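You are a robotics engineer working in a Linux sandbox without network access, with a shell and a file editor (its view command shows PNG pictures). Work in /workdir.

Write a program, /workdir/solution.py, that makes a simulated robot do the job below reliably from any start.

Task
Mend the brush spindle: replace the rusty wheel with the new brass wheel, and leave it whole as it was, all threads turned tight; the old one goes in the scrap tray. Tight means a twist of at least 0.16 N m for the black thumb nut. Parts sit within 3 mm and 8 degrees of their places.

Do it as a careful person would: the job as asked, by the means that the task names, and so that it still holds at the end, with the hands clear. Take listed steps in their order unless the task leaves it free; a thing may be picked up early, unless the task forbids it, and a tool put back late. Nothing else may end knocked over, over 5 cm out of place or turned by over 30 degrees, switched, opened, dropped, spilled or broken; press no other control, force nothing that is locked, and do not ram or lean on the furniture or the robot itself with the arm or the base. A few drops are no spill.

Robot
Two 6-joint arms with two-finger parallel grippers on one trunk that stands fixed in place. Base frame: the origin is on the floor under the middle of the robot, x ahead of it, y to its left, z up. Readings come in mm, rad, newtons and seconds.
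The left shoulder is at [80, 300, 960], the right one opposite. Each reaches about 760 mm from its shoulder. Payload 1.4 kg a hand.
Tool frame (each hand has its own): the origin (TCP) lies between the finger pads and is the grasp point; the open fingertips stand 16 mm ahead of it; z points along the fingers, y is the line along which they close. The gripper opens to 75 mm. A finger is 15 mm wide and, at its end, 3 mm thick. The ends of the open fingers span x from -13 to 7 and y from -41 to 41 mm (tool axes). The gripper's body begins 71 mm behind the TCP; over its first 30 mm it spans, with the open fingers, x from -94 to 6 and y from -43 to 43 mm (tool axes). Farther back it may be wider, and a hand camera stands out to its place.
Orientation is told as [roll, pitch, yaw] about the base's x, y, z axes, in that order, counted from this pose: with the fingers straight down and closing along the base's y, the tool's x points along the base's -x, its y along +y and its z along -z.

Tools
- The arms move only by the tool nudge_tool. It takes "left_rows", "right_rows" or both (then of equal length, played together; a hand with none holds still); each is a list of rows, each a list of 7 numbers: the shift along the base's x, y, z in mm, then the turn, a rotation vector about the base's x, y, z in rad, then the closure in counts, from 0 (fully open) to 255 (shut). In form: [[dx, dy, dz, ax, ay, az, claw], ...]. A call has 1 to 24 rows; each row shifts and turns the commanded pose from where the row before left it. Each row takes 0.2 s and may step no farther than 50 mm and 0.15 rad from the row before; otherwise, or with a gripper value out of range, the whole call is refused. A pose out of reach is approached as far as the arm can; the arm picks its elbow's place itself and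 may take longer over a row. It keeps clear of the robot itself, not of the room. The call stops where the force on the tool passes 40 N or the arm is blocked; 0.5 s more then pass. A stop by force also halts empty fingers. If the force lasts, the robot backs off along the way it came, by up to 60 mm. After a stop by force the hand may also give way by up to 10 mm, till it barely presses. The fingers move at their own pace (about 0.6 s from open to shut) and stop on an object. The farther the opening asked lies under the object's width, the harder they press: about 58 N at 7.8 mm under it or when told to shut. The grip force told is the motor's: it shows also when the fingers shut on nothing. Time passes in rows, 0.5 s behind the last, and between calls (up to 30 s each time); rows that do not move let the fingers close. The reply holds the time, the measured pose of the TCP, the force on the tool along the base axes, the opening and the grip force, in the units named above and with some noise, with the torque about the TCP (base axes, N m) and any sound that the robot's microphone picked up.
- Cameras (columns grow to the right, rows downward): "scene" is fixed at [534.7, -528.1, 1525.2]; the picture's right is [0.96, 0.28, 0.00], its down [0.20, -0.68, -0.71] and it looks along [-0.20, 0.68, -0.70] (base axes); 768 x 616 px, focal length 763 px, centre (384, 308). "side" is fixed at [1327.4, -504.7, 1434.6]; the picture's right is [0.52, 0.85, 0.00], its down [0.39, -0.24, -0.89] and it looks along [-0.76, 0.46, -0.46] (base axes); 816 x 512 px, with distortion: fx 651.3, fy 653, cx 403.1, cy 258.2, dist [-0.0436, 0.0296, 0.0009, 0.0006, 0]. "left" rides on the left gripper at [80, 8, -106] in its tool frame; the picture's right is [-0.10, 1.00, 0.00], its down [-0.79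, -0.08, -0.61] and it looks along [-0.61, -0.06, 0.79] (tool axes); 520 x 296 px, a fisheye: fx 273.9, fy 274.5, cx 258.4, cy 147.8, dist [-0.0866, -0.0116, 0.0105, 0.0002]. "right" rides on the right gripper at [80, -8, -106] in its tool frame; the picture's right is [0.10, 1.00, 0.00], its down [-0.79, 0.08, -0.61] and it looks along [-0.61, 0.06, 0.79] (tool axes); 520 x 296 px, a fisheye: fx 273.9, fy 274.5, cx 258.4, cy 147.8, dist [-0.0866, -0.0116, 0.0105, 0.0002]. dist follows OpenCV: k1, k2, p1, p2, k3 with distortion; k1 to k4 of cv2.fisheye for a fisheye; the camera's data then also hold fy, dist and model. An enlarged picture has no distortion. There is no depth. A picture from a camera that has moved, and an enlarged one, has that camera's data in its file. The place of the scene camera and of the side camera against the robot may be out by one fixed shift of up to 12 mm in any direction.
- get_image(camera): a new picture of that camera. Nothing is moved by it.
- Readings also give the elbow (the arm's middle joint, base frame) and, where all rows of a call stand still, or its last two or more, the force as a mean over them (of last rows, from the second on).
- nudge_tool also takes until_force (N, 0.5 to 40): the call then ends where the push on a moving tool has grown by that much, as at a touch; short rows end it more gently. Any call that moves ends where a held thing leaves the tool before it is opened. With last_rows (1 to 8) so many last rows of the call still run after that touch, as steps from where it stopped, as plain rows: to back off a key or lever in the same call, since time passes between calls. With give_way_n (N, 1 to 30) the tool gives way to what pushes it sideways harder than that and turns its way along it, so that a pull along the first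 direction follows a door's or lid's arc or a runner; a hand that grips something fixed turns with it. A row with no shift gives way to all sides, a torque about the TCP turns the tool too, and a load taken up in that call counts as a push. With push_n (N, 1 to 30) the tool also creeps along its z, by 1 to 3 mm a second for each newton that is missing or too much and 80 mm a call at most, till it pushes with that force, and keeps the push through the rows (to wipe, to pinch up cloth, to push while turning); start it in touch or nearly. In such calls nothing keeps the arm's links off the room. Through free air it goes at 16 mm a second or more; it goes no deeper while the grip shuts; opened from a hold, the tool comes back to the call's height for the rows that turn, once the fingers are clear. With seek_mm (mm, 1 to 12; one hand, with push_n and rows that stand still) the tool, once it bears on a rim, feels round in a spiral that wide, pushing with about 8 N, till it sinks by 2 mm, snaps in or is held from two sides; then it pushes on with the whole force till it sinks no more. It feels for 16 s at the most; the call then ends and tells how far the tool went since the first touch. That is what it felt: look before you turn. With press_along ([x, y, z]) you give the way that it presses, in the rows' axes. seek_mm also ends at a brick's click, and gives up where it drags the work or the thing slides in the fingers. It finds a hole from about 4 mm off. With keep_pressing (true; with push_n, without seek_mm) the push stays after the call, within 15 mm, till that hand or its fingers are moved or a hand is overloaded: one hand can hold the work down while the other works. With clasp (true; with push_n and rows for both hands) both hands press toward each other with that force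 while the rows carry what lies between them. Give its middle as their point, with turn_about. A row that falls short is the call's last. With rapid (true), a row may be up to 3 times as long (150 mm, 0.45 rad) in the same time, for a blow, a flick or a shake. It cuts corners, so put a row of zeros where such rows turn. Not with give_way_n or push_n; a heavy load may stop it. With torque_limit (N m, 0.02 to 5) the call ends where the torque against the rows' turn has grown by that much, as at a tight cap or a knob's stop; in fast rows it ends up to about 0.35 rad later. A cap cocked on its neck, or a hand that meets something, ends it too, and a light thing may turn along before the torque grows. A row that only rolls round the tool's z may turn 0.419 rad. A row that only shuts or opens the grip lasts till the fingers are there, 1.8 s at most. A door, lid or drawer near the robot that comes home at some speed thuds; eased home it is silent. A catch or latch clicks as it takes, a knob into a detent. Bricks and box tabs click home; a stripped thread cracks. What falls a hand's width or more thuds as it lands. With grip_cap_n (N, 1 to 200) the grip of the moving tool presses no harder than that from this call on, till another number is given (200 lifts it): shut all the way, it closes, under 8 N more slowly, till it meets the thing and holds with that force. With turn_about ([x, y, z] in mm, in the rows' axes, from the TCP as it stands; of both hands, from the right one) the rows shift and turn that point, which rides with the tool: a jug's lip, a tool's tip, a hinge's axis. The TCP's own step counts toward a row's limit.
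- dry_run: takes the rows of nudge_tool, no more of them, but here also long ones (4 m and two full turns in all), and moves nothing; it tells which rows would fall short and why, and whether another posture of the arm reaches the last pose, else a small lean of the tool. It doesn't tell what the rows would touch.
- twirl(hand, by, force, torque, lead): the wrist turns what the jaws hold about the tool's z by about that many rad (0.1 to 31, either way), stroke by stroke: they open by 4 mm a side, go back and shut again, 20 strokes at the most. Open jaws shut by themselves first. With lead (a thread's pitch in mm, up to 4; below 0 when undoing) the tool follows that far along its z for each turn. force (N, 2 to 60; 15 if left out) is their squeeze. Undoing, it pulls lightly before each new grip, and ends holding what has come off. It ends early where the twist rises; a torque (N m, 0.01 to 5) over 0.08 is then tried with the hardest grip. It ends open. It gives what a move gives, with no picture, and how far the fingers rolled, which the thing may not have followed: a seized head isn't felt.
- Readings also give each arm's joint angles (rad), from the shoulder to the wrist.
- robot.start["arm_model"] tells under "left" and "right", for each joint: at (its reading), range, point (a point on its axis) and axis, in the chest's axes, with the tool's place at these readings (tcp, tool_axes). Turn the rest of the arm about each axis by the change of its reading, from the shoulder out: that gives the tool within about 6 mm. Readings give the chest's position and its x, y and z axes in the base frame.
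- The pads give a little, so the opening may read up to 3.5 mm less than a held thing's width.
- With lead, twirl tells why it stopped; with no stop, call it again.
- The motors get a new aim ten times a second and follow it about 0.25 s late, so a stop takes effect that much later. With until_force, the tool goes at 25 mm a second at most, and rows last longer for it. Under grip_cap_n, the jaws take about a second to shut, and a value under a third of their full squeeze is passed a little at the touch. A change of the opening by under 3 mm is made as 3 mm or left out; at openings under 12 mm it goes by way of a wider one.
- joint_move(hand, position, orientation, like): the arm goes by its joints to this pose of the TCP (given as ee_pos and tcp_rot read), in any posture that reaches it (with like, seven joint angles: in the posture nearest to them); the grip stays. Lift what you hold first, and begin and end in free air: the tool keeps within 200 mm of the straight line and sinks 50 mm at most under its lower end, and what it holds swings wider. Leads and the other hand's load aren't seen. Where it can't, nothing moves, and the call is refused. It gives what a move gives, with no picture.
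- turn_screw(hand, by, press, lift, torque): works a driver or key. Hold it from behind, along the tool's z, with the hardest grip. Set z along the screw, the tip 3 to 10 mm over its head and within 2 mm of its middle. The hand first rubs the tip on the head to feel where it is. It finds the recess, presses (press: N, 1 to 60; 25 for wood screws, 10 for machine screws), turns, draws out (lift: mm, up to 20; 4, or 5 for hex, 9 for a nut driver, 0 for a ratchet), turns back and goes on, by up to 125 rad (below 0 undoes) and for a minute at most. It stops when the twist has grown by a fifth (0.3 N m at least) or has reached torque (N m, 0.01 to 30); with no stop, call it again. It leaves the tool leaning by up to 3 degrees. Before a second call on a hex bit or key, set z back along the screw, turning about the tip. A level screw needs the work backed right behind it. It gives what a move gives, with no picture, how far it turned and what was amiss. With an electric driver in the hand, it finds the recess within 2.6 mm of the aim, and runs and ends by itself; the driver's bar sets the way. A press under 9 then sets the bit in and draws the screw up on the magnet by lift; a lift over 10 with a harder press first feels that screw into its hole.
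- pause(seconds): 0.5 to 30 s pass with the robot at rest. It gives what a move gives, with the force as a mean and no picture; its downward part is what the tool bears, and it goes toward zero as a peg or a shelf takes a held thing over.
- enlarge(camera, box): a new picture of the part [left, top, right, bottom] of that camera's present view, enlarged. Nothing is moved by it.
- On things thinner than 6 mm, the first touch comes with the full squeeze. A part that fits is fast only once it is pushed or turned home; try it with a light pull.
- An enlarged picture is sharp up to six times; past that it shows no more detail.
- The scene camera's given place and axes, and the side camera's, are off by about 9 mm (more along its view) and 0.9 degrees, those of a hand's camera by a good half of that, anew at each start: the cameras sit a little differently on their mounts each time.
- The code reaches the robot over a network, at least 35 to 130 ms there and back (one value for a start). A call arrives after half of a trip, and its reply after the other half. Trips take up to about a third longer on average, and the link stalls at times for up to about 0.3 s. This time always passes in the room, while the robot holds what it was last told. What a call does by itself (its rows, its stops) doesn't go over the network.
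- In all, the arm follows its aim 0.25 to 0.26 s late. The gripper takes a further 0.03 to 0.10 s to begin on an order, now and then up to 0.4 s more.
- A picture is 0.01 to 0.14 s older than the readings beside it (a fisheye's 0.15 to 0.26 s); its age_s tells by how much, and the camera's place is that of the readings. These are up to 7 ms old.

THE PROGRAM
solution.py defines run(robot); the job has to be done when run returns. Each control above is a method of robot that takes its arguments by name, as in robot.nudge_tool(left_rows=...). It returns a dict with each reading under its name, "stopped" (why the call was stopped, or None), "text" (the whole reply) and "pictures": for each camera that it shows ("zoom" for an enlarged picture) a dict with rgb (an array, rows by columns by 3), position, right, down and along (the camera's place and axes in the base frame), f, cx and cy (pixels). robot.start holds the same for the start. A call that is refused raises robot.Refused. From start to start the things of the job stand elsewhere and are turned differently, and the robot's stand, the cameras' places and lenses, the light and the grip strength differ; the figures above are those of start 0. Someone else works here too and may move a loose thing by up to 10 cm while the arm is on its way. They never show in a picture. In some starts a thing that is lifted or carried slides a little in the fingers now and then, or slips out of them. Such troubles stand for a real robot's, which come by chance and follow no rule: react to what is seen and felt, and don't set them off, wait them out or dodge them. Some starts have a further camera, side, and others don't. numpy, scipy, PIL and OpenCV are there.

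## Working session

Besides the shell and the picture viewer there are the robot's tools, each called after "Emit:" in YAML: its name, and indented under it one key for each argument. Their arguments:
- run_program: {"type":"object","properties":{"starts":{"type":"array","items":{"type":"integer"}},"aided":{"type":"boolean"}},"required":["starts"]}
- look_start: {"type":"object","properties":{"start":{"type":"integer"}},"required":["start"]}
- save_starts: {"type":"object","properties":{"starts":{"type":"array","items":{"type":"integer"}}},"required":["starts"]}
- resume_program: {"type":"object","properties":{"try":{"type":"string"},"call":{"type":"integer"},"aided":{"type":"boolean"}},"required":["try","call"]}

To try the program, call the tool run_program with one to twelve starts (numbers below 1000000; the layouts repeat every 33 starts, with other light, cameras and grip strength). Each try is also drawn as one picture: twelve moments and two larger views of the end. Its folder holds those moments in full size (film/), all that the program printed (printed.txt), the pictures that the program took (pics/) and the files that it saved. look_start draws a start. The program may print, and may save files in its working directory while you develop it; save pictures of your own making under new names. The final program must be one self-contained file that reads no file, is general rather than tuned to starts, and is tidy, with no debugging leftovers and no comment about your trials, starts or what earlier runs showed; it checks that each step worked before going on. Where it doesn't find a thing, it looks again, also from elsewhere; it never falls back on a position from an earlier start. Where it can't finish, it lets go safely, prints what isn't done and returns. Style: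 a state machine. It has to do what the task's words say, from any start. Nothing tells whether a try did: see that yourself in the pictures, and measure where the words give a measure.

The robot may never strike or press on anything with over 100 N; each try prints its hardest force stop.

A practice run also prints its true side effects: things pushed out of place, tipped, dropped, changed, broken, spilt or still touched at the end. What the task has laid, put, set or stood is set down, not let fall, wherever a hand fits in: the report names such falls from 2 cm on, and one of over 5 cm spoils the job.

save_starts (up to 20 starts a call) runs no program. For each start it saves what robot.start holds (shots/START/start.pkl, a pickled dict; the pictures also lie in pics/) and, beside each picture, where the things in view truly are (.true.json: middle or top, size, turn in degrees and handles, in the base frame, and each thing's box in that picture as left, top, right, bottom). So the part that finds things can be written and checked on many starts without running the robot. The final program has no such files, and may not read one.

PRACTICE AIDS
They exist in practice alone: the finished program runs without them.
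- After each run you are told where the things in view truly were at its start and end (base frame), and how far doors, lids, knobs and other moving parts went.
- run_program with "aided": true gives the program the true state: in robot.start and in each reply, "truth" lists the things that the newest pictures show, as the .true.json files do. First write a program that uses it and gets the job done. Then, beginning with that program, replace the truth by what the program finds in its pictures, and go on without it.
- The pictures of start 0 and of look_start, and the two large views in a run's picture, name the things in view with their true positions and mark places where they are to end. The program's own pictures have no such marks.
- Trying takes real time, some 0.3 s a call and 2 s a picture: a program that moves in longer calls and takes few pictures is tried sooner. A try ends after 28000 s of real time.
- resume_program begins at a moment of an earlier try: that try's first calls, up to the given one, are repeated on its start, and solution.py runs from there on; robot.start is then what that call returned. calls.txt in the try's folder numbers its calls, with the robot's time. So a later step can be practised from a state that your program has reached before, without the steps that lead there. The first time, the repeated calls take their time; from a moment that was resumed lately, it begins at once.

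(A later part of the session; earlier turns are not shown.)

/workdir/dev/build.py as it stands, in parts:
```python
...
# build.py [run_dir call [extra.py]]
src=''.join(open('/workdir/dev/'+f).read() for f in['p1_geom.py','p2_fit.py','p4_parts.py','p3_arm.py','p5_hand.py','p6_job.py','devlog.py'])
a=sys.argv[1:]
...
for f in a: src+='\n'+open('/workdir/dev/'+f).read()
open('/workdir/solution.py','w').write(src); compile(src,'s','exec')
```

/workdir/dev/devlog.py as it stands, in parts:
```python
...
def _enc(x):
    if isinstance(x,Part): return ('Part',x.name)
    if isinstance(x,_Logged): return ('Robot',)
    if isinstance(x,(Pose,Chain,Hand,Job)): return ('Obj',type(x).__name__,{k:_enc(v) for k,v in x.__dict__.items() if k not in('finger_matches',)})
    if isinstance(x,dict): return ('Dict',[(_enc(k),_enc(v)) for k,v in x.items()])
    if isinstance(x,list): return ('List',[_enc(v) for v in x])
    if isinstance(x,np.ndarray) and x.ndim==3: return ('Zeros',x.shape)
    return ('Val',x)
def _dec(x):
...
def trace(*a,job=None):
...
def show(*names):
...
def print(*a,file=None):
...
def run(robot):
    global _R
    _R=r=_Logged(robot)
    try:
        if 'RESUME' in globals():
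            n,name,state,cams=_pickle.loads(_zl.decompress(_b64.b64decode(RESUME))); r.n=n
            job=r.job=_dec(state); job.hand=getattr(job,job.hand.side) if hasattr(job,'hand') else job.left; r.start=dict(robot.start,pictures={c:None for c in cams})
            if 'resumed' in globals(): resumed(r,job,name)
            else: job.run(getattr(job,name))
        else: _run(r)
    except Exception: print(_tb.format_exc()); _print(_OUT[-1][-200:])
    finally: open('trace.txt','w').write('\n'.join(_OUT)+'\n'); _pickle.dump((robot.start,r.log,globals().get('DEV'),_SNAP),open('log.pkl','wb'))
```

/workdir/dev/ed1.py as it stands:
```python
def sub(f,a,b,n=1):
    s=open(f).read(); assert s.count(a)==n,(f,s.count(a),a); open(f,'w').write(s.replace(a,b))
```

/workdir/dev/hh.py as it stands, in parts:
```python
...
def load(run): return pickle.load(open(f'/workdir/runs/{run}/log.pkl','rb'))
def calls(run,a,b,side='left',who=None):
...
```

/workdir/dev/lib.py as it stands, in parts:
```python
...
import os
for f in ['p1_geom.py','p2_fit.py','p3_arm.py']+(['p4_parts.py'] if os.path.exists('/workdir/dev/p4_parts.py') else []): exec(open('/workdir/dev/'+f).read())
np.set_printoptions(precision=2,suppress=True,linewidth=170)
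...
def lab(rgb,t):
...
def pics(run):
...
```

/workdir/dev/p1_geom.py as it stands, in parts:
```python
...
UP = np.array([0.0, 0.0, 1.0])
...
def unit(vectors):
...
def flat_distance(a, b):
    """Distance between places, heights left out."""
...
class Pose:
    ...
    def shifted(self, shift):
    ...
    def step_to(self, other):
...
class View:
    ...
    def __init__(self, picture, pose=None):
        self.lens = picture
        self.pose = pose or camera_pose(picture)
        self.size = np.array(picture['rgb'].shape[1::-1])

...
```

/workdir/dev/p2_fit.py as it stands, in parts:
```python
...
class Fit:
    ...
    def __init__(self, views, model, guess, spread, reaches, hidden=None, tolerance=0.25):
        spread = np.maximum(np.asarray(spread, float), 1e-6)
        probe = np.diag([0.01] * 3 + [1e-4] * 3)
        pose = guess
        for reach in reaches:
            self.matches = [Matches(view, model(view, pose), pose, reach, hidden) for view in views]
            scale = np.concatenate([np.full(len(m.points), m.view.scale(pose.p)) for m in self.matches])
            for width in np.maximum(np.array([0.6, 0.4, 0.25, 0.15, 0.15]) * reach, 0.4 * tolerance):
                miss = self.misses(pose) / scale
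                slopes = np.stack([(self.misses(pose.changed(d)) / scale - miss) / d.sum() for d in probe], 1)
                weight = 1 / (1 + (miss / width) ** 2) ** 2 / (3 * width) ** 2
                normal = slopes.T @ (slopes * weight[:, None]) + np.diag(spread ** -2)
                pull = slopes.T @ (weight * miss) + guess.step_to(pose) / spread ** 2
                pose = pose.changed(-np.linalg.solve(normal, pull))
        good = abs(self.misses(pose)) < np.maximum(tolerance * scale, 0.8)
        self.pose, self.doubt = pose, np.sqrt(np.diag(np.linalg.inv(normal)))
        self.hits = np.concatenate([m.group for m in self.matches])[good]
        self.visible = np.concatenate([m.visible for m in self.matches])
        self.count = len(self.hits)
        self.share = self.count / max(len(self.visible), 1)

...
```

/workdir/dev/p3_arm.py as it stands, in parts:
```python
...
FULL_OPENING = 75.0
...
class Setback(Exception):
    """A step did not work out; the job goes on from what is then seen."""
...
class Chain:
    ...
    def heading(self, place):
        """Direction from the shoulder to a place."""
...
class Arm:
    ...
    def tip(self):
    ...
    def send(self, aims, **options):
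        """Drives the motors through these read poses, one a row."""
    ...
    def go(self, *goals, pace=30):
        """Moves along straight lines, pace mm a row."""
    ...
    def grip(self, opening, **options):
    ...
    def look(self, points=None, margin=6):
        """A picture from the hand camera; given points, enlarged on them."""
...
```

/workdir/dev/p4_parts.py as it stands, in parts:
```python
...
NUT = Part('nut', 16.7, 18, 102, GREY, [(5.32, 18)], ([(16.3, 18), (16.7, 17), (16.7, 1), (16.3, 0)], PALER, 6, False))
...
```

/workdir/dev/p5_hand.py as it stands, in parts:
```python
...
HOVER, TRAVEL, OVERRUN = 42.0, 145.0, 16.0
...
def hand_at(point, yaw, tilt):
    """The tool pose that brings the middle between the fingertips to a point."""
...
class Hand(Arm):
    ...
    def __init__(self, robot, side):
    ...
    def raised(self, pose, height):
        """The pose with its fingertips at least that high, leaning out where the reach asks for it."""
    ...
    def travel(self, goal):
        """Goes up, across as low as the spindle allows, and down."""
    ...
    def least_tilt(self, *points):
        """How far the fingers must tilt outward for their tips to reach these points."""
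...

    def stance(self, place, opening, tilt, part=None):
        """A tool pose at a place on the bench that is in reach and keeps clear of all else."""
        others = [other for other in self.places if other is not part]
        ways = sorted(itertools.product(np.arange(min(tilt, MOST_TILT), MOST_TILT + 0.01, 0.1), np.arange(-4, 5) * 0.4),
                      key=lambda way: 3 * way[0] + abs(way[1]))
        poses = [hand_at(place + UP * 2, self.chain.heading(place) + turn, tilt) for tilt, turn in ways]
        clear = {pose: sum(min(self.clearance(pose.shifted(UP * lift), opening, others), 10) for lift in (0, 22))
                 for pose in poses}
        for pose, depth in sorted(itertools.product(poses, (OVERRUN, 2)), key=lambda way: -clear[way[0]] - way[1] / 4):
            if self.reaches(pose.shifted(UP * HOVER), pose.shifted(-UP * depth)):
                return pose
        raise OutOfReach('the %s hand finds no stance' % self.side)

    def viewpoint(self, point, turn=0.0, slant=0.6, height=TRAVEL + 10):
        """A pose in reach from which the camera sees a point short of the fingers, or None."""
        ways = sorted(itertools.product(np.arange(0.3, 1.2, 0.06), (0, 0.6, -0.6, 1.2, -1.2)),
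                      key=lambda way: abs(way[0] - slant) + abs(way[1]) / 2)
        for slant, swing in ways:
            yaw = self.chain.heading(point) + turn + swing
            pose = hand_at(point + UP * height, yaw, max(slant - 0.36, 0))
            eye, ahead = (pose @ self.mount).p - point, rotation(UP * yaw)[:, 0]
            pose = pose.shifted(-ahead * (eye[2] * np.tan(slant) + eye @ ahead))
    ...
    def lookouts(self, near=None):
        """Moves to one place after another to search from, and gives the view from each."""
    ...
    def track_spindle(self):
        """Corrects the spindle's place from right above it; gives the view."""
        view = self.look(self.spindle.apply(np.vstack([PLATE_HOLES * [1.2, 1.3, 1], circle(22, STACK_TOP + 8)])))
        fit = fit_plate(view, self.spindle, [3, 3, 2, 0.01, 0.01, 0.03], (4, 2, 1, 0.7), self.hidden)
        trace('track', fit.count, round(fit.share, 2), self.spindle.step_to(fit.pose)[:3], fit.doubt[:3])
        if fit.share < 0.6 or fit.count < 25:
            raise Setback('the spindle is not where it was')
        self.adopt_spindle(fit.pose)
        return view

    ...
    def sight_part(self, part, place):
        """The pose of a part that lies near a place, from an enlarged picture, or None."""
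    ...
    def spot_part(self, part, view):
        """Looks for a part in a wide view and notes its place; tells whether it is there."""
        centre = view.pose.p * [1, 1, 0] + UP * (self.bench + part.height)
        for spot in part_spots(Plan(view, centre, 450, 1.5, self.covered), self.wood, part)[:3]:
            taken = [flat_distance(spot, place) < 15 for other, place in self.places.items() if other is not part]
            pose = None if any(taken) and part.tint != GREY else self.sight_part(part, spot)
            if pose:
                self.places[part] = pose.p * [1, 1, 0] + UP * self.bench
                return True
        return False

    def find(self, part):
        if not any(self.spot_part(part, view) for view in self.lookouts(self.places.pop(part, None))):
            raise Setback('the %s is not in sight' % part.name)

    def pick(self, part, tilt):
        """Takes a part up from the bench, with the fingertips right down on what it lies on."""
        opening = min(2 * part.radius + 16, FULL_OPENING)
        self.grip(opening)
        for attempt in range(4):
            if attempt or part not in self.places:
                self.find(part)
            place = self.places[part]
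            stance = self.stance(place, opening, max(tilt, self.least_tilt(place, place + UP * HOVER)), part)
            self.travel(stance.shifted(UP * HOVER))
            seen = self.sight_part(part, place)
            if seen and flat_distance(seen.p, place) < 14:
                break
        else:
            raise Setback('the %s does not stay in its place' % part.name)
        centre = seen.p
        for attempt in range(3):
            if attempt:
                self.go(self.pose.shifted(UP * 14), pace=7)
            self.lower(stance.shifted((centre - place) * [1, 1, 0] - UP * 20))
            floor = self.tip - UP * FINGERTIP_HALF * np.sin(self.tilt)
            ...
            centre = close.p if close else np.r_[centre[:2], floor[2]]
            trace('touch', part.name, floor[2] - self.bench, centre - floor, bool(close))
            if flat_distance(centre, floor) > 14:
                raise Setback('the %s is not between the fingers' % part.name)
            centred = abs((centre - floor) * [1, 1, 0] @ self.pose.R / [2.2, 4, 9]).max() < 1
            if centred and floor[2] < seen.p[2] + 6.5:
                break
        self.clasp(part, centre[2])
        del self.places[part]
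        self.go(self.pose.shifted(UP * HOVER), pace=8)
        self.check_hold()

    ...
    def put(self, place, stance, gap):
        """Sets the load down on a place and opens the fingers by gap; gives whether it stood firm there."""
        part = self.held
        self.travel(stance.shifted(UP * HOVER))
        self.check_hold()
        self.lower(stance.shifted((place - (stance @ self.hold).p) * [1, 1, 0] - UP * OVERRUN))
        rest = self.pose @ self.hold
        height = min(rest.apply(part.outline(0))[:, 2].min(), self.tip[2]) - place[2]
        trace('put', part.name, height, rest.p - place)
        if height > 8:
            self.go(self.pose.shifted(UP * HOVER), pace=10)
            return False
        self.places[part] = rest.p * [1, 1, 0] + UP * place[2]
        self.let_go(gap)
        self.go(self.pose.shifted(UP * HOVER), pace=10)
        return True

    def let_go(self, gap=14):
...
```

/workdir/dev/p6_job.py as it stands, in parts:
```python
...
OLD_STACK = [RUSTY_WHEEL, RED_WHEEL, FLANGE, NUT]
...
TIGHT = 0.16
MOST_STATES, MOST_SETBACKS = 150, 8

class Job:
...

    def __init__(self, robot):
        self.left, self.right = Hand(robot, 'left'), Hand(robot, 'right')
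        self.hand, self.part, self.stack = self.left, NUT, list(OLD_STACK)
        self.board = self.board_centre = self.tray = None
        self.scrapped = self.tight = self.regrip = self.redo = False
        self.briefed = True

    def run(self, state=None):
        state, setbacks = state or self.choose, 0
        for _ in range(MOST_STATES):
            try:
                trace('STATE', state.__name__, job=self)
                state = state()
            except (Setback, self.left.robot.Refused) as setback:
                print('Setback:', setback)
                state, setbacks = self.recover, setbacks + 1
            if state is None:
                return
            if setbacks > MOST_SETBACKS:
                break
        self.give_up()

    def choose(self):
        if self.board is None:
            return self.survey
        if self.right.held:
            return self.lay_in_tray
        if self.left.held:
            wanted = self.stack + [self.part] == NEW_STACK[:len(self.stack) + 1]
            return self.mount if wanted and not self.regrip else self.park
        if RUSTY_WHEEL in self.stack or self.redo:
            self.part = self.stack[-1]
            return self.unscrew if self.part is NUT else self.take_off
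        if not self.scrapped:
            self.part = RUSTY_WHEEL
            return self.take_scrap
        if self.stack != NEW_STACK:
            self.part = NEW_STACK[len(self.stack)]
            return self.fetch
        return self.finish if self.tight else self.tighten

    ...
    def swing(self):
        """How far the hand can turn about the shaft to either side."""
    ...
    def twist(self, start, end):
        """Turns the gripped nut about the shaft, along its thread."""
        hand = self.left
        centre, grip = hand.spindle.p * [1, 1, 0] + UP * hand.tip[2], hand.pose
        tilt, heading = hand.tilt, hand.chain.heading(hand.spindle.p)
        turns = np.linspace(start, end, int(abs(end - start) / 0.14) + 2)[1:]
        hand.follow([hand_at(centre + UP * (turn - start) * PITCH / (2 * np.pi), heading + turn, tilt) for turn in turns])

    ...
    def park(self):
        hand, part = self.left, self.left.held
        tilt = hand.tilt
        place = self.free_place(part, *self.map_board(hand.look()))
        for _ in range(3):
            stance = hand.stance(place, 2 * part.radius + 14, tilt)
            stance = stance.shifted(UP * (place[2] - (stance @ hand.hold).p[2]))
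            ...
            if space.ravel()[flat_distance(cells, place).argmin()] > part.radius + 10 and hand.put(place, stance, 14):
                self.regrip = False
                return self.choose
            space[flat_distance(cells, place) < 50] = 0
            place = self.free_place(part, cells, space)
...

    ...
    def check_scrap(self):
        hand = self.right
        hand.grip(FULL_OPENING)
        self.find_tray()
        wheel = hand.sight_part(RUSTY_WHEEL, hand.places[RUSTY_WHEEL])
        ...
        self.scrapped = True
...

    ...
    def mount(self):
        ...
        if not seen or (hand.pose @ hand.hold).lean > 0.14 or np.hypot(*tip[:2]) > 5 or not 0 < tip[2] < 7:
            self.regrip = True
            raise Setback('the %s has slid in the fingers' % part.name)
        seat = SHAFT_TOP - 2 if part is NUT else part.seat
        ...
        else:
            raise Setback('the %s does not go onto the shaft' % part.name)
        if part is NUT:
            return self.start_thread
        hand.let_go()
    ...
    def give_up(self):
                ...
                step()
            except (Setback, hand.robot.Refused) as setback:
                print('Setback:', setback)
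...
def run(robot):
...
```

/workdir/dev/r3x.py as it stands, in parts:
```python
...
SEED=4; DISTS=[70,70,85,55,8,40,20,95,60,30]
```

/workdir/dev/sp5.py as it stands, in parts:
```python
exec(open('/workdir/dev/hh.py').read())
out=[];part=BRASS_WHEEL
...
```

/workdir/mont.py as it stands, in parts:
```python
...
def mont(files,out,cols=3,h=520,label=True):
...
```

```bash
cd /workdir/dev; python3 - <<'E'
exec(open('hh.py').read())
calls('027_start20',747,755,who='brass')
st,log,D,snap=load('027_start20')
for i in range(300,306):
    o=log[i][3]
    if log[i][0]=='nudge_tool': print(i+448,o['left_joint angles'],o['left_elbow'],o['right_ee_pos'],[k for k in o if 'reach' in k or 'short' in k], o['text'][:200] if i==303 else '')
E
```

```text
747 14 [  70.04 -175.98 -125.06   -0.02   -0.08   -0.27] -> [523.2, -5.2, 808.5] [ -1. -18. -32.] F [-4.9, 3.1, -0.9] op 71.0  [([530.0, -6.0, 756.0], 129.0, 180)]
748 enlarge 
749 1 [ 4.46 -6.48 -3.    0.    0.   -0.  ] -> [529.9, -11.2, 812.5] [ -1. -19. -32.] F [-2.9, 2.7, 0.3] op 71.0  [([530.0, -6.0, 756.0], 129.0, 180)]
750 1 [ 0.12 -2.68 -3.    0.    0.01 -0.  ] -> [512.7, -1.3, 785.4] [ -1. -13. -32.] F [-8.0, 4.6, 0.0] op 71.0  [([530.0, -6.0, 756.0], 129.0, 180)]
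751 1 [10.69 -8.8  -3.   -0.02 -0.02 -0.  ] -> [515.9, -4.5, 781.8] [ -1. -14. -32.] F [0.8, 0.3, -2.5] op 71.0  [([530.0, -6.0, 756.0], 129.0, 180)]
752 3 [0. 0. 0. 0. 0. 0.] -> [519.4, -6.6, 788.4] [ -1. -15. -32.] F [1.1, -1.3, -2.5] op 71.0  [([530.0, -6.0, 756.0], 129.0, 180)]
753 5 [ 3.34 -1.99 26.94 -0.04 -0.06 -0.  ] -> [529.9, -13.3, 831.7] [ -1. -22. -32.] F [3.8, -2.2, 0.3] op 71.0  [([530.0, -6.0, 756.0], 129.0, 180)]
754 joint_move 
755 dry_run every row is in reach
749 [0.581, 1.344, 0.0, 0.33, 1.138, 1.564, 0.03] [292.0, 147.9, 1019.1] [275.0, -302.6, 1001.6] ['left hand out of reach, approached as far as the arm can'] 
750 [0.583, 1.389, 0.0, 0.337, 1.182, 1.566, 0.03] [292.9, 146.0, 1007.9] [275.0, -302.6, 1001.6] ['left hand out of reach, approached as far as the arm can'] 
751 [0.585, 1.435, 0.0, 0.258, 1.201, 1.564, 0.031] [295.1, 145.1, 995.9] [275.0, -302.6, 1001.6] ['left hand out of reach, approached as far as the arm can'] t: 869.6
left_ee_pos: [515.9, -4.5, 781.8]
left_tcp_rot: [-0.014, -0.246, -0.552]
left_ft_force: [0.8, 0.3, -2.5]
left_moment: [0.01, 0.05, -0.01]
left_opening: 71.0
left_gripper_force: 0.0
left_joint
752 [0.585, 1.426, 0.0, 0.251, 1.197, 1.564, 0.031] [295.2, 145.0, 997.8] [275.0, -302.6, 1001.6] [] 
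753 [0.585, 1.164, 0.0, 0.62, 0.97, 1.566, 0.031] [279.0, 155.1, 1063.9] [275.0, -302.6, 1001.6] [] 
```

```bash
cd /workdir/dev; python3 - <<'E'
from ed1 import sub
sub('p6_job.py','''        hand, part = self.left, self.left.held
        turn = self.swing() if part is NUT else 0
''','''        hand, part = self.left, self.left.held
        turn = self.swing() if part is NUT else 0
        self.regrip = True
''')
sub('p6_job.py','''            self.regrip = True
            raise Setback('the %s has slid in the fingers' % part.name)''','''            raise Setback('the %s has slid in the fingers' % part.name)''')
sub('p6_job.py','''            raise Setback('the %s does not go onto the shaft' % part.name)
''','''            raise Setback('the %s does not go onto the shaft' % part.name)
        self.regrip = False
''')
sub('p6_job.py','''        hand.grip(FULL_OPENING)
        on_shaft =''','''        self.regrip = False
        hand.grip(FULL_OPENING)
        on_shaft =''')
E
cat > r4.py <<'E'
def resumed(r,job,name):
    job.briefed=True; job.redo=False
    rng=np.random.default_rng(SEED); hand=job.right; part=hand.held; job.part=part
    for k,(d,z) in enumerate(DISTS):
        way=unit((hand.spindle.p+[-80,-80,0]-job.tray)*[1,1,0]); pt=job.tray+way*d+UP*z+np.r_[rng.normal(0,8,2),0]
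        hand.travel(hand_at(pt,hand.chain.heading(pt),max(hand.least_tilt(pt),np.pi-hand.hold.lean)))
        hand.grip(2*part.radius+8); hand.grip(0); hand.send([hand.aim]*8); hand.look()
        _print('DROP',r.n,d,z,show('rusty'))
        state,setbacks=job.recover,0
        while not(job.scrapped if k==len(DISTS)-1 else hand.held is part and state==job.choose):
            try:
                trace('STATE',state.__name__,job=job)
                state=state()
            except (Setback,r.Refused) as e:
                print('Setback:',e); setbacks+=1; state=job.recover
                if setbacks>2: return
E
(cat r4.py; echo "SEED=1; DISTS=[(110,140),(75,140),(60,50),(45,140),(0,60),(85,60),(30,140)]") > r4x.py; python3 build.py 018_start20 366 r4x.py
```

```text
(no output)
```

Emit:
resume_program:
  try: "018_start20"
  call: 366
  aided: true

```text
start 20: the program ran to its end; ended at 626 s after 141 calls; force stops 0; side effects: bs worn was dropped, not set down; picture: runs/028_start20/film.png
truly, at the start (base frame, mm): brass wheel middle [303.0, 240.0, 756.0], turned -40.0 degrees; red scouring wheel middle [516.0, 156.0, 832.0], turned -45.0 degrees; silver clamp flange middle [516.0, 156.0, 845.0], turned -45.0 degrees; black thumb nut middle [516.0, 156.0, 860.0], turned -45.0 degrees; rusty wheel middle [516.0, 156.0, 818.0], turned -45.0 degrees; scrap tray top [634.0, -145.0, 744.0], turned -45.0 degrees; dark hardboard middle [435.0, 202.0, 744.0], turned -45.0 degrees; green brush spindle middle [516.0, 156.0, 804.0], turned -45.0 degrees; brush spindle leaflet middle [680.0, 432.0, 873.0], turned -38.0 degrees; teal t-shirt middle [233.0, 605.0, 779.0], its own corners (two of the hem, then the upper outer ends) [[282.0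, 595.0, 745.0], [228.0, 596.0, 745.0], [172.0, 706.0, 745.0], [238.0, 652.0, 745.0]], the middle of its top edge [226.0, 643.0, 802.0], 16% lying open
truly, at the end (base frame, mm): brass wheel middle [303.0, 241.0, 756.0], turned -40.0 degrees; red scouring wheel middle [380.0, 228.0, 756.0], turned -34.0 degrees; silver clamp flange middle [489.0, 303.0, 755.0], turned -27.0 degrees; black thumb nut middle [414.0, 264.0, 758.0], turned 30.0 degrees; rusty wheel middle [549.0, -88.0, 768.0], turned -158.0 degrees; scrap tray top [597.0, -147.0, 744.0], turned -68.0 degrees; dark hardboard middle [435.0, 202.0, 744.0], turned -45.0 degrees; teal t-shirt middle [233.0, 605.0, 779.0], its own corners (two of the hem, then the upper outer ends) [[282.0, 595.0, 745.0], [228.0, 596.0, 745.0], [172.0, 706.0, 745.0], [238.0, 652.0, 745.0]], the middle of its top edge [226.0, 643.0, 802.0], 16% lying open; white wash basket middle [219.0, 608.0, 777.0], turned -45.0 degrees; green brush spindle middle [516.0, 156.0, 804.0], turned -45.0 degrees
DROP 372 110 140 [('rusty', [576.0, -77.0, 758.0], 163.0, 156)]
434 Setback: the right arm stopped short: stopped in row 1 (right hand): the held thing left t
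474 Setback: the rusty wheel is not in sight
507 Setback: the rusty wheel is not in sight
```

```bash
cd /workdir/dev; cut -c1-130 ../runs/028_start20/trace.txt | head -20; python3 - <<'E'
exec(open('hh.py').read())
P=pics('028_start20')
mont([lab(v.lens['rgb'],str(n)) for n,(v,x,l) in P.items() if n<456][:10],'/tmp/m.png',5,230)
E
```

```text
   !! sound 369 thud
== 372 t=471 recover [] rusty wheel [([576.0, -77.0, 758.0], 163.0, 156)]
== 375 t=475 take_scrap [] None [([576.0, -77.0, 758.0], 163.0, 156)]
   408 touch rusty wheel -0.66 [-3.1   0.09  4.07] True
   420 touch rusty wheel -1.3 [3.3  3.56 0.72] True
   433 touch rusty wheel -0.83 [-6.02 -4.52  4.51] True
   !! stopped 434 stopped in row 1 (right hand): the held thing left the tool; the commanded pose is now the measured one
Setback: the right arm stopped short: stopped in row 1 (right hand): the held thing left the tool; the commanded pose is now the m
== 434 t=527 recover [] None [([560.0, -87.0, 767.0], -154.0, 90)]
== 437 t=531 take_scrap [] None [([552.0, -87.0, 798.0], -159.0, 90)]
Setback: the rusty wheel is not in sight
== 474 t=578 recover [] None [([549.0, -88.0, 768.0], -158.0, 90)]
== 476 t=583 take_scrap [] None [([549.0, -88.0, 768.0], -158.0, 90)]
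Setback: the rusty wheel is not in sight
```

View /tmp/m.png

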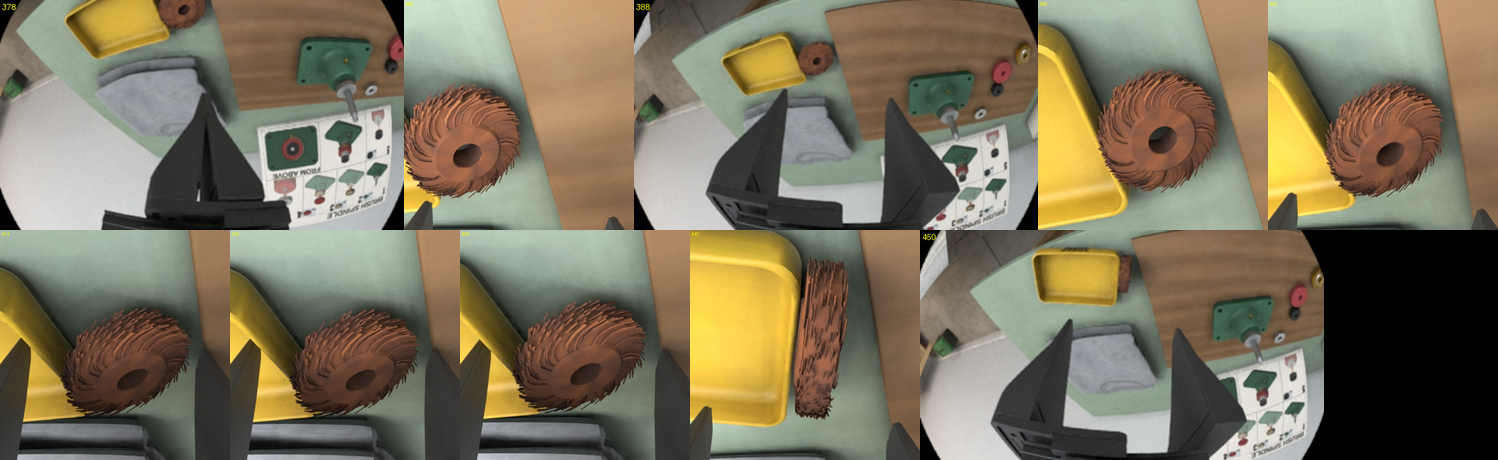

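```bash
cd /workdir/dev; python3 - <<'E'
from ed1 import sub
sub('p5_hand.py','''    def stance(self, place, opening, tilt, part=None):
        """A tool pose at a place on the bench that is in reach and keeps clear of all else."""''','''    def stance(self, place, opening, tilt, part=None, axis=UP):
        """A tool pose at a place on the bench: in reach, clear of all else, closing square to the part's axis."""''')
sub('p5_hand.py','''for lift in (0, 22))
                 for pose in poses}''','''for lift in (0, 22))
                 - 50 * max(abs(pose.R[:, 1] @ axis) - 0.05, 0) for pose in poses}''')
sub('p5_hand.py','''        """Looks for a part in a wide view and notes its place; tells whether it is there."""''','''        """Looks for a part in a wide view and notes its place; gives its pose, or None."""''')
sub('p5_hand.py','''                return True
        return False

    def find(self, part):
        if not any(self.spot_part(part, view) for view in self.lookouts(self.places.pop(part, None))):
            raise Setback('the %s is not in sight' % part.name)
''','''                return pose
        return None

    def find(self, part):
        """Searches for a part from one lookout after another; gives its pose."""
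        for view in self.lookouts(self.places.pop(part, None)):
            pose = self.spot_part(part, view)
            if pose:
                return pose
        raise Setback('the %s is not in sight' % part.name)
''')
sub('p5_hand.py','''            if attempt or part not in self.places:
                self.find(part)
            place = self.places[part]
            stance = self.stance(place, opening, max(tilt, self.least_tilt(place, place + UP * HOVER)), part)
            self.travel(stance.shifted(UP * HOVER))
            seen = self.sight_part(part, place)
            if seen and flat_distance(seen.p, place) < 14:
''','''            axis = self.find(part).R[:, 2] if attempt or part not in self.places else UP
            place = self.places[part]
            stance = self.stance(place, opening, max(tilt, self.least_tilt(place, place + UP * HOVER)), part, axis)
            self.travel(stance.shifted(UP * HOVER))
            seen = self.sight_part(part, place)
            if seen and flat_distance(seen.p, place) < 14 and (attempt or seen.lean < 0.12):
''')
E
python3 build.py 018_start20 366 r4x.py
```

```text
(no output)
```

Emit:
resume_program:
  try: "018_start20"
  call: 366
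  aided: true

```text
start 20: the program ran to its end; ended at 838 s after 372 calls; force stops 0; side effects: bs worn was dropped, not set down; picture: runs/029_start20/film.png
truly, at the start (base frame, mm): brass wheel middle [303.0, 240.0, 756.0], turned -40.0 degrees; red scouring wheel middle [516.0, 156.0, 832.0], turned -45.0 degrees; silver clamp flange middle [516.0, 156.0, 845.0], turned -45.0 degrees; black thumb nut middle [516.0, 156.0, 860.0], turned -45.0 degrees; rusty wheel middle [516.0, 156.0, 818.0], turned -45.0 degrees; scrap tray top [634.0, -145.0, 744.0], turned -45.0 degrees; dark hardboard middle [435.0, 202.0, 744.0], turned -45.0 degrees; green brush spindle middle [516.0, 156.0, 804.0], turned -45.0 degrees; brush spindle leaflet middle [680.0, 432.0, 873.0], turned -38.0 degrees; teal t-shirt middle [233.0, 605.0, 779.0], its own corners (two of the hem, then the upper outer ends) [[282.0, 595.0, 745.0], [228.0, 596.0, 745.0], [172.0, 706.0, 745.0], [238.0, 652.0, 745.0]], the middle of its top edge [226.0, 643.0, 802.0], 16% lying open
truly, at the end (base frame, mm): brass wheel middle [303.0, 241.0, 756.0], turned -40.0 degrees; red scouring wheel middle [380.0, 228.0, 756.0], turned -34.0 degrees; silver clamp flange middle [489.0, 303.0, 755.0], turned -27.0 degrees; black thumb nut middle [414.0, 263.0, 758.0], turned 30.0 degrees; rusty wheel middle [627.0, -153.0, 751.0], turned -127.0 degrees; scrap tray top [633.0, -149.0, 744.0], turned -47.0 degrees; scrap tray middle [633.0, -149.0, 751.0], turned -47.0 degrees; teal t-shirt middle [233.0, 605.0, 779.0], its own corners (two of the hem, then the upper outer ends) [[282.0, 595.0, 745.0], [228.0, 596.0, 745.0], [172.0, 706.0, 745.0], [238.0, 652.0, 745.0]],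 the middle of its top edge [226.0, 643.0, 802.0], 16% lying open; white wash basket middle [219.0, 608.0, 777.0], turned -45.0 degrees; folded grey t-shirt middle [791.0, -5.0, 771.0], turned -44.0 degrees; folded grey t-shirt middle [795.0, -12.0, 750.0], turned -46.0 degrees; green brush spindle middle [516.0, 156.0, 804.0], turned -45.0 degrees; dark hardboard middle [435.0, 202.0, 744.0], turned -45.0 degrees
DROP 372 110 140 [('rusty', [581.0, -81.0, 759.0], 163.0, 152)]
410 Setback: the right arm does not reach
DROP 418 75 140 [('rusty', [518.0, -72.0, 756.0], 61.0, 0)]
DROP 463 60 50 [('rusty', [590.0, -72.0, 759.0], 58.0, 28)]
DROP 505 45 140 [('rusty', [621.0, -149.0, 751.0], -29.0, 180)]
DROP 555 0 60 [('rusty', [631.0, -146.0, 751.0], -32.0, 180)]
DROP 595 85 60 [('rusty', [568.0, -78.0, 752.0], -23.0, 170)]
DROP 643 30 140 [('rusty', [634.0, -109.0, 762.0], -99.0, 25)]
705 Setback: the rusty wheel does not go into the tray
```

```bash
cd /workdir/dev; tail -16 ../runs/029_start20/trace.txt | cut -c1-130; grep -B6 -A3 'does not reach' ../runs/029_start20/trace.txt | cut -c1-130
```

```text
   !! sound 640 thud
== 643 t=747 recover [] rusty wheel [([634.0, -109.0, 762.0], -99.0, 25)]
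== 646 t=751 take_scrap [] None [([634.0, -109.0, 762.0], -99.0, 25)]
   673 touch rusty wheel 12.12 [-2.52 -1.88  0.  ] False
   684 touch rusty wheel 11.84 [-0.96 -0.1   0.  ] False
== 687 t=788 lay_in_tray [] rusty wheel [([629.0, -112.0, 792.0], -99.0, 23)]
   690 tray score 0.78 [ 630.58 -150.65  748.37]
   704 put rusty wheel 15.27 [ 3.65  0.91 15.72]
Setback: the rusty wheel does not go into the tray
== 705 t=806 recover [] rusty wheel [([622.0, -156.0, 790.0], -126.0, 20)]
== 707 t=808 lay_in_tray [] rusty wheel [([621.0, -157.0, 789.0], -126.0, 20)]
   710 tray score 0.75 [ 630.58 -147.65  748.37]
   730 put rusty wheel 6.82 [4.05 2.01 7.18]
== 732 t=833 check_scrap [] None [([627.0, -153.0, 751.0], -127.0, 0)]
   737 tray score 0.93 [ 633.58 -147.65  748.37]
   738 scrap [ 633.58 -147.65  745.37] [ 628.53 -149.8   745.36]
   !! sound 369 thud
== 372 t=472 recover [] rusty wheel [([581.0, -81.0, 759.0], 163.0, 152)]
== 375 t=475 take_scrap [] None [([581.0, -81.0, 759.0], 163.0, 152)]
   408 touch rusty wheel -8.48 [-0.3   0.19  0.  ] False
Setback: the right arm does not reach
== 410 t=508 recover [] rusty wheel [([579.0, -81.0, 759.0], 162.0, 152)]
   !! sound 415 thud
== 418 t=522 recover [] rusty wheel [([518.0, -72.0, 756.0], 61.0, 0)]
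```

```bash
cd /workdir/dev; python3 - <<'E'
from ed1 import sub
sub('p5_hand.py','''        del self.places[part]
        self.go(self.pose.shifted(UP * HOVER), pace=8)''','''        del self.places[part]
        self.go(self.raised(self.pose, HOVER), pace=8)''')
sub('p5_hand.py','''        if height > 8:
            self.go(self.pose.shifted(UP * HOVER), pace=10)
            return False
        self.places[part] = rest.p * [1, 1, 0] + UP * place[2]
        self.let_go(gap)
        self.go(self.pose.shifted(UP * HOVER), pace=10)
        return True
''','''        if height < 8:
            self.places[part] = rest.p * [1, 1, 0] + UP * place[2]
            self.let_go(gap)
        self.go(self.raised(self.pose, HOVER), pace=10)
        return self.held is None
''')
sub('p5_hand.py',", self.spindle.step_to(fit.pose)[:3], fit.doubt[:3])",", self.spindle.step_to(fit.pose)[:3])")
sub('p2_fit.py',"self.pose, self.doubt = pose, np.sqrt(np.diag(np.linalg.inv(normal)))","self.pose = pose")
sub('p6_job.py',"centre, grip = hand.spindle.p * [1, 1, 0] + UP * hand.tip[2], hand.pose","centre = hand.spindle.p * [1, 1, 0] + UP * hand.tip[2]")
sub('p6_job.py',"        self.briefed = True\n\n","        self.briefed = True\n        self.faults = (Setback, robot.Refused, ValueError, cv2.error)\n\n")
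sub('p6_job.py',"except (Setback, self.left.robot.Refused) as setback:","except self.faults as setback:")
sub('p6_job.py',"except (Setback, hand.robot.Refused) as setback:","except self.faults as setback:")
sub('p6_job.py','''    def __init__(self, robot):
        self.left''','''    def __init__(self, robot):
        self.left''')
sub('p6_job.py','''    def choose(self):
''','''    def choose(self):
        """The next step, from what is on the shaft, in the hands and in the tray."""
''')
sub('p6_job.py','''        self.hand, self.part, self.stack = self.left, NUT, list(OLD_STACK)
        self.board = self.board_centre = self.tray = None
        self.scrapped = self.tight = self.regrip = self.redo = False
        self.briefed = True
''','''        self.hand, self.part, self.stack = self.left, NUT, list(OLD_STACK)
        self.board = self.board_centre = self.tray = None
        self.scrapped = self.tight = False
        self.regrip = False  # the load is to be set down and taken anew
        self.redo = False  # the topmost part is to come off and go on anew
        self.briefed = True  # the working hand knows what the other has seen
''')
sub('devlog.py',"if isinstance(x,_Logged): return ('Robot',)","if isinstance(x,_Logged): return ('Robot',)\n    if isinstance(x,tuple) and Setback in [v for v in x if isinstance(v,type)]: return ('Val',None)")
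sub('devlog.py',"job=r.job=_dec(state);","job=r.job=_dec(state); job.faults=(Setback,r.Refused);")
E
cat > final.py <<'E'
import ast
HEAD='''"""Mends the brush spindle: the rusty wheel goes into the scrap tray, the brass wheel takes its place.

Each arm first learns its own errors from pictures of the spindle's base plate. The left hand
unscrews the thumb nut and sets nut, flange, red wheel and rusty wheel down on the board; the
right hand lays the rusty wheel in the tray; the left hand threads brass wheel, red wheel and
flange onto the shaft and screws the nut down tight. Job, at the end, is the state machine.
Lengths are in mm, angles in rad, forces in N and twists in N m.
"""
'''
src=''.join(open('/workdir/dev/'+f).read() for f in['p1_geom.py','p2_fit.py','p4_parts.py','p3_arm.py','p5_hand.py','p6_job.py'])
drop=set()
for n in ast.walk(ast.parse(src)):
    if isinstance(n,ast.Expr) and isinstance(n.value,ast.Call) and getattr(n.value.func,'id','')=='trace': drop|=set(range(n.lineno,n.end_lineno+1))
src=HEAD+'\n'.join(l for i,l in enumerate(src.split('\n'),1) if i not in drop)
for a,b in (("def run(self, state=None):","def run(self):"),("state or self.choose, 0","self.choose, 0"),("MOST_SETBACKS = 150, 8","MOST_SETBACKS = 150, 14")):
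    assert src.count(a)==1,a; src=src.replace(a,b)
assert 'trace' not in src
compile(src,'s','exec'); open('/workdir/solution.py','w').write(src.rstrip('\n')+'\n')
E
python3 final.py; wc -l ../solution.py; python3 -m pyflakes ../solution.py 2>&1 | head; awk 'length>122' ../solution.py | wc -l; python3 - <<'E'
import ast,re
src=open('/workdir/solution.py').read(); t=ast.parse(src)
names=[n.name for n in ast.walk(t) if isinstance(n,(ast.FunctionDef,ast.ClassDef))]+[x.id for n in t.body if isinstance(n,ast.Assign) for g in n.targets for x in ast.walk(g) if isinstance(x,ast.Name)]
names+=[n.attr for n in ast.walk(t) if isinstance(n,ast.Attribute) and isinstance(n.ctx,ast.Store)]
print([n for n in set(names) if len(re.findall(r'\b'+n+r'\b',src))<2])
for f in ast.walk(t):
    if isinstance(f,ast.FunctionDef):
        st={x.id for x in ast.walk(f) if isinstance(x,ast.Name) and isinstance(x.ctx,ast.Store)}|{a.arg for a in f.args.args}; ld={x.id for x in ast.walk(f) if isinstance(x,ast.Name) and isinstance(x.ctx,ast.Load)}
        if st-ld-{'_','self'}: print(f.name,st-ld-{'_'})
E
```

```text
1610 ../solution.py
python3.13: No module named pyflakes
1
['__matmul__', 'GREEN', 'TABLE']
```

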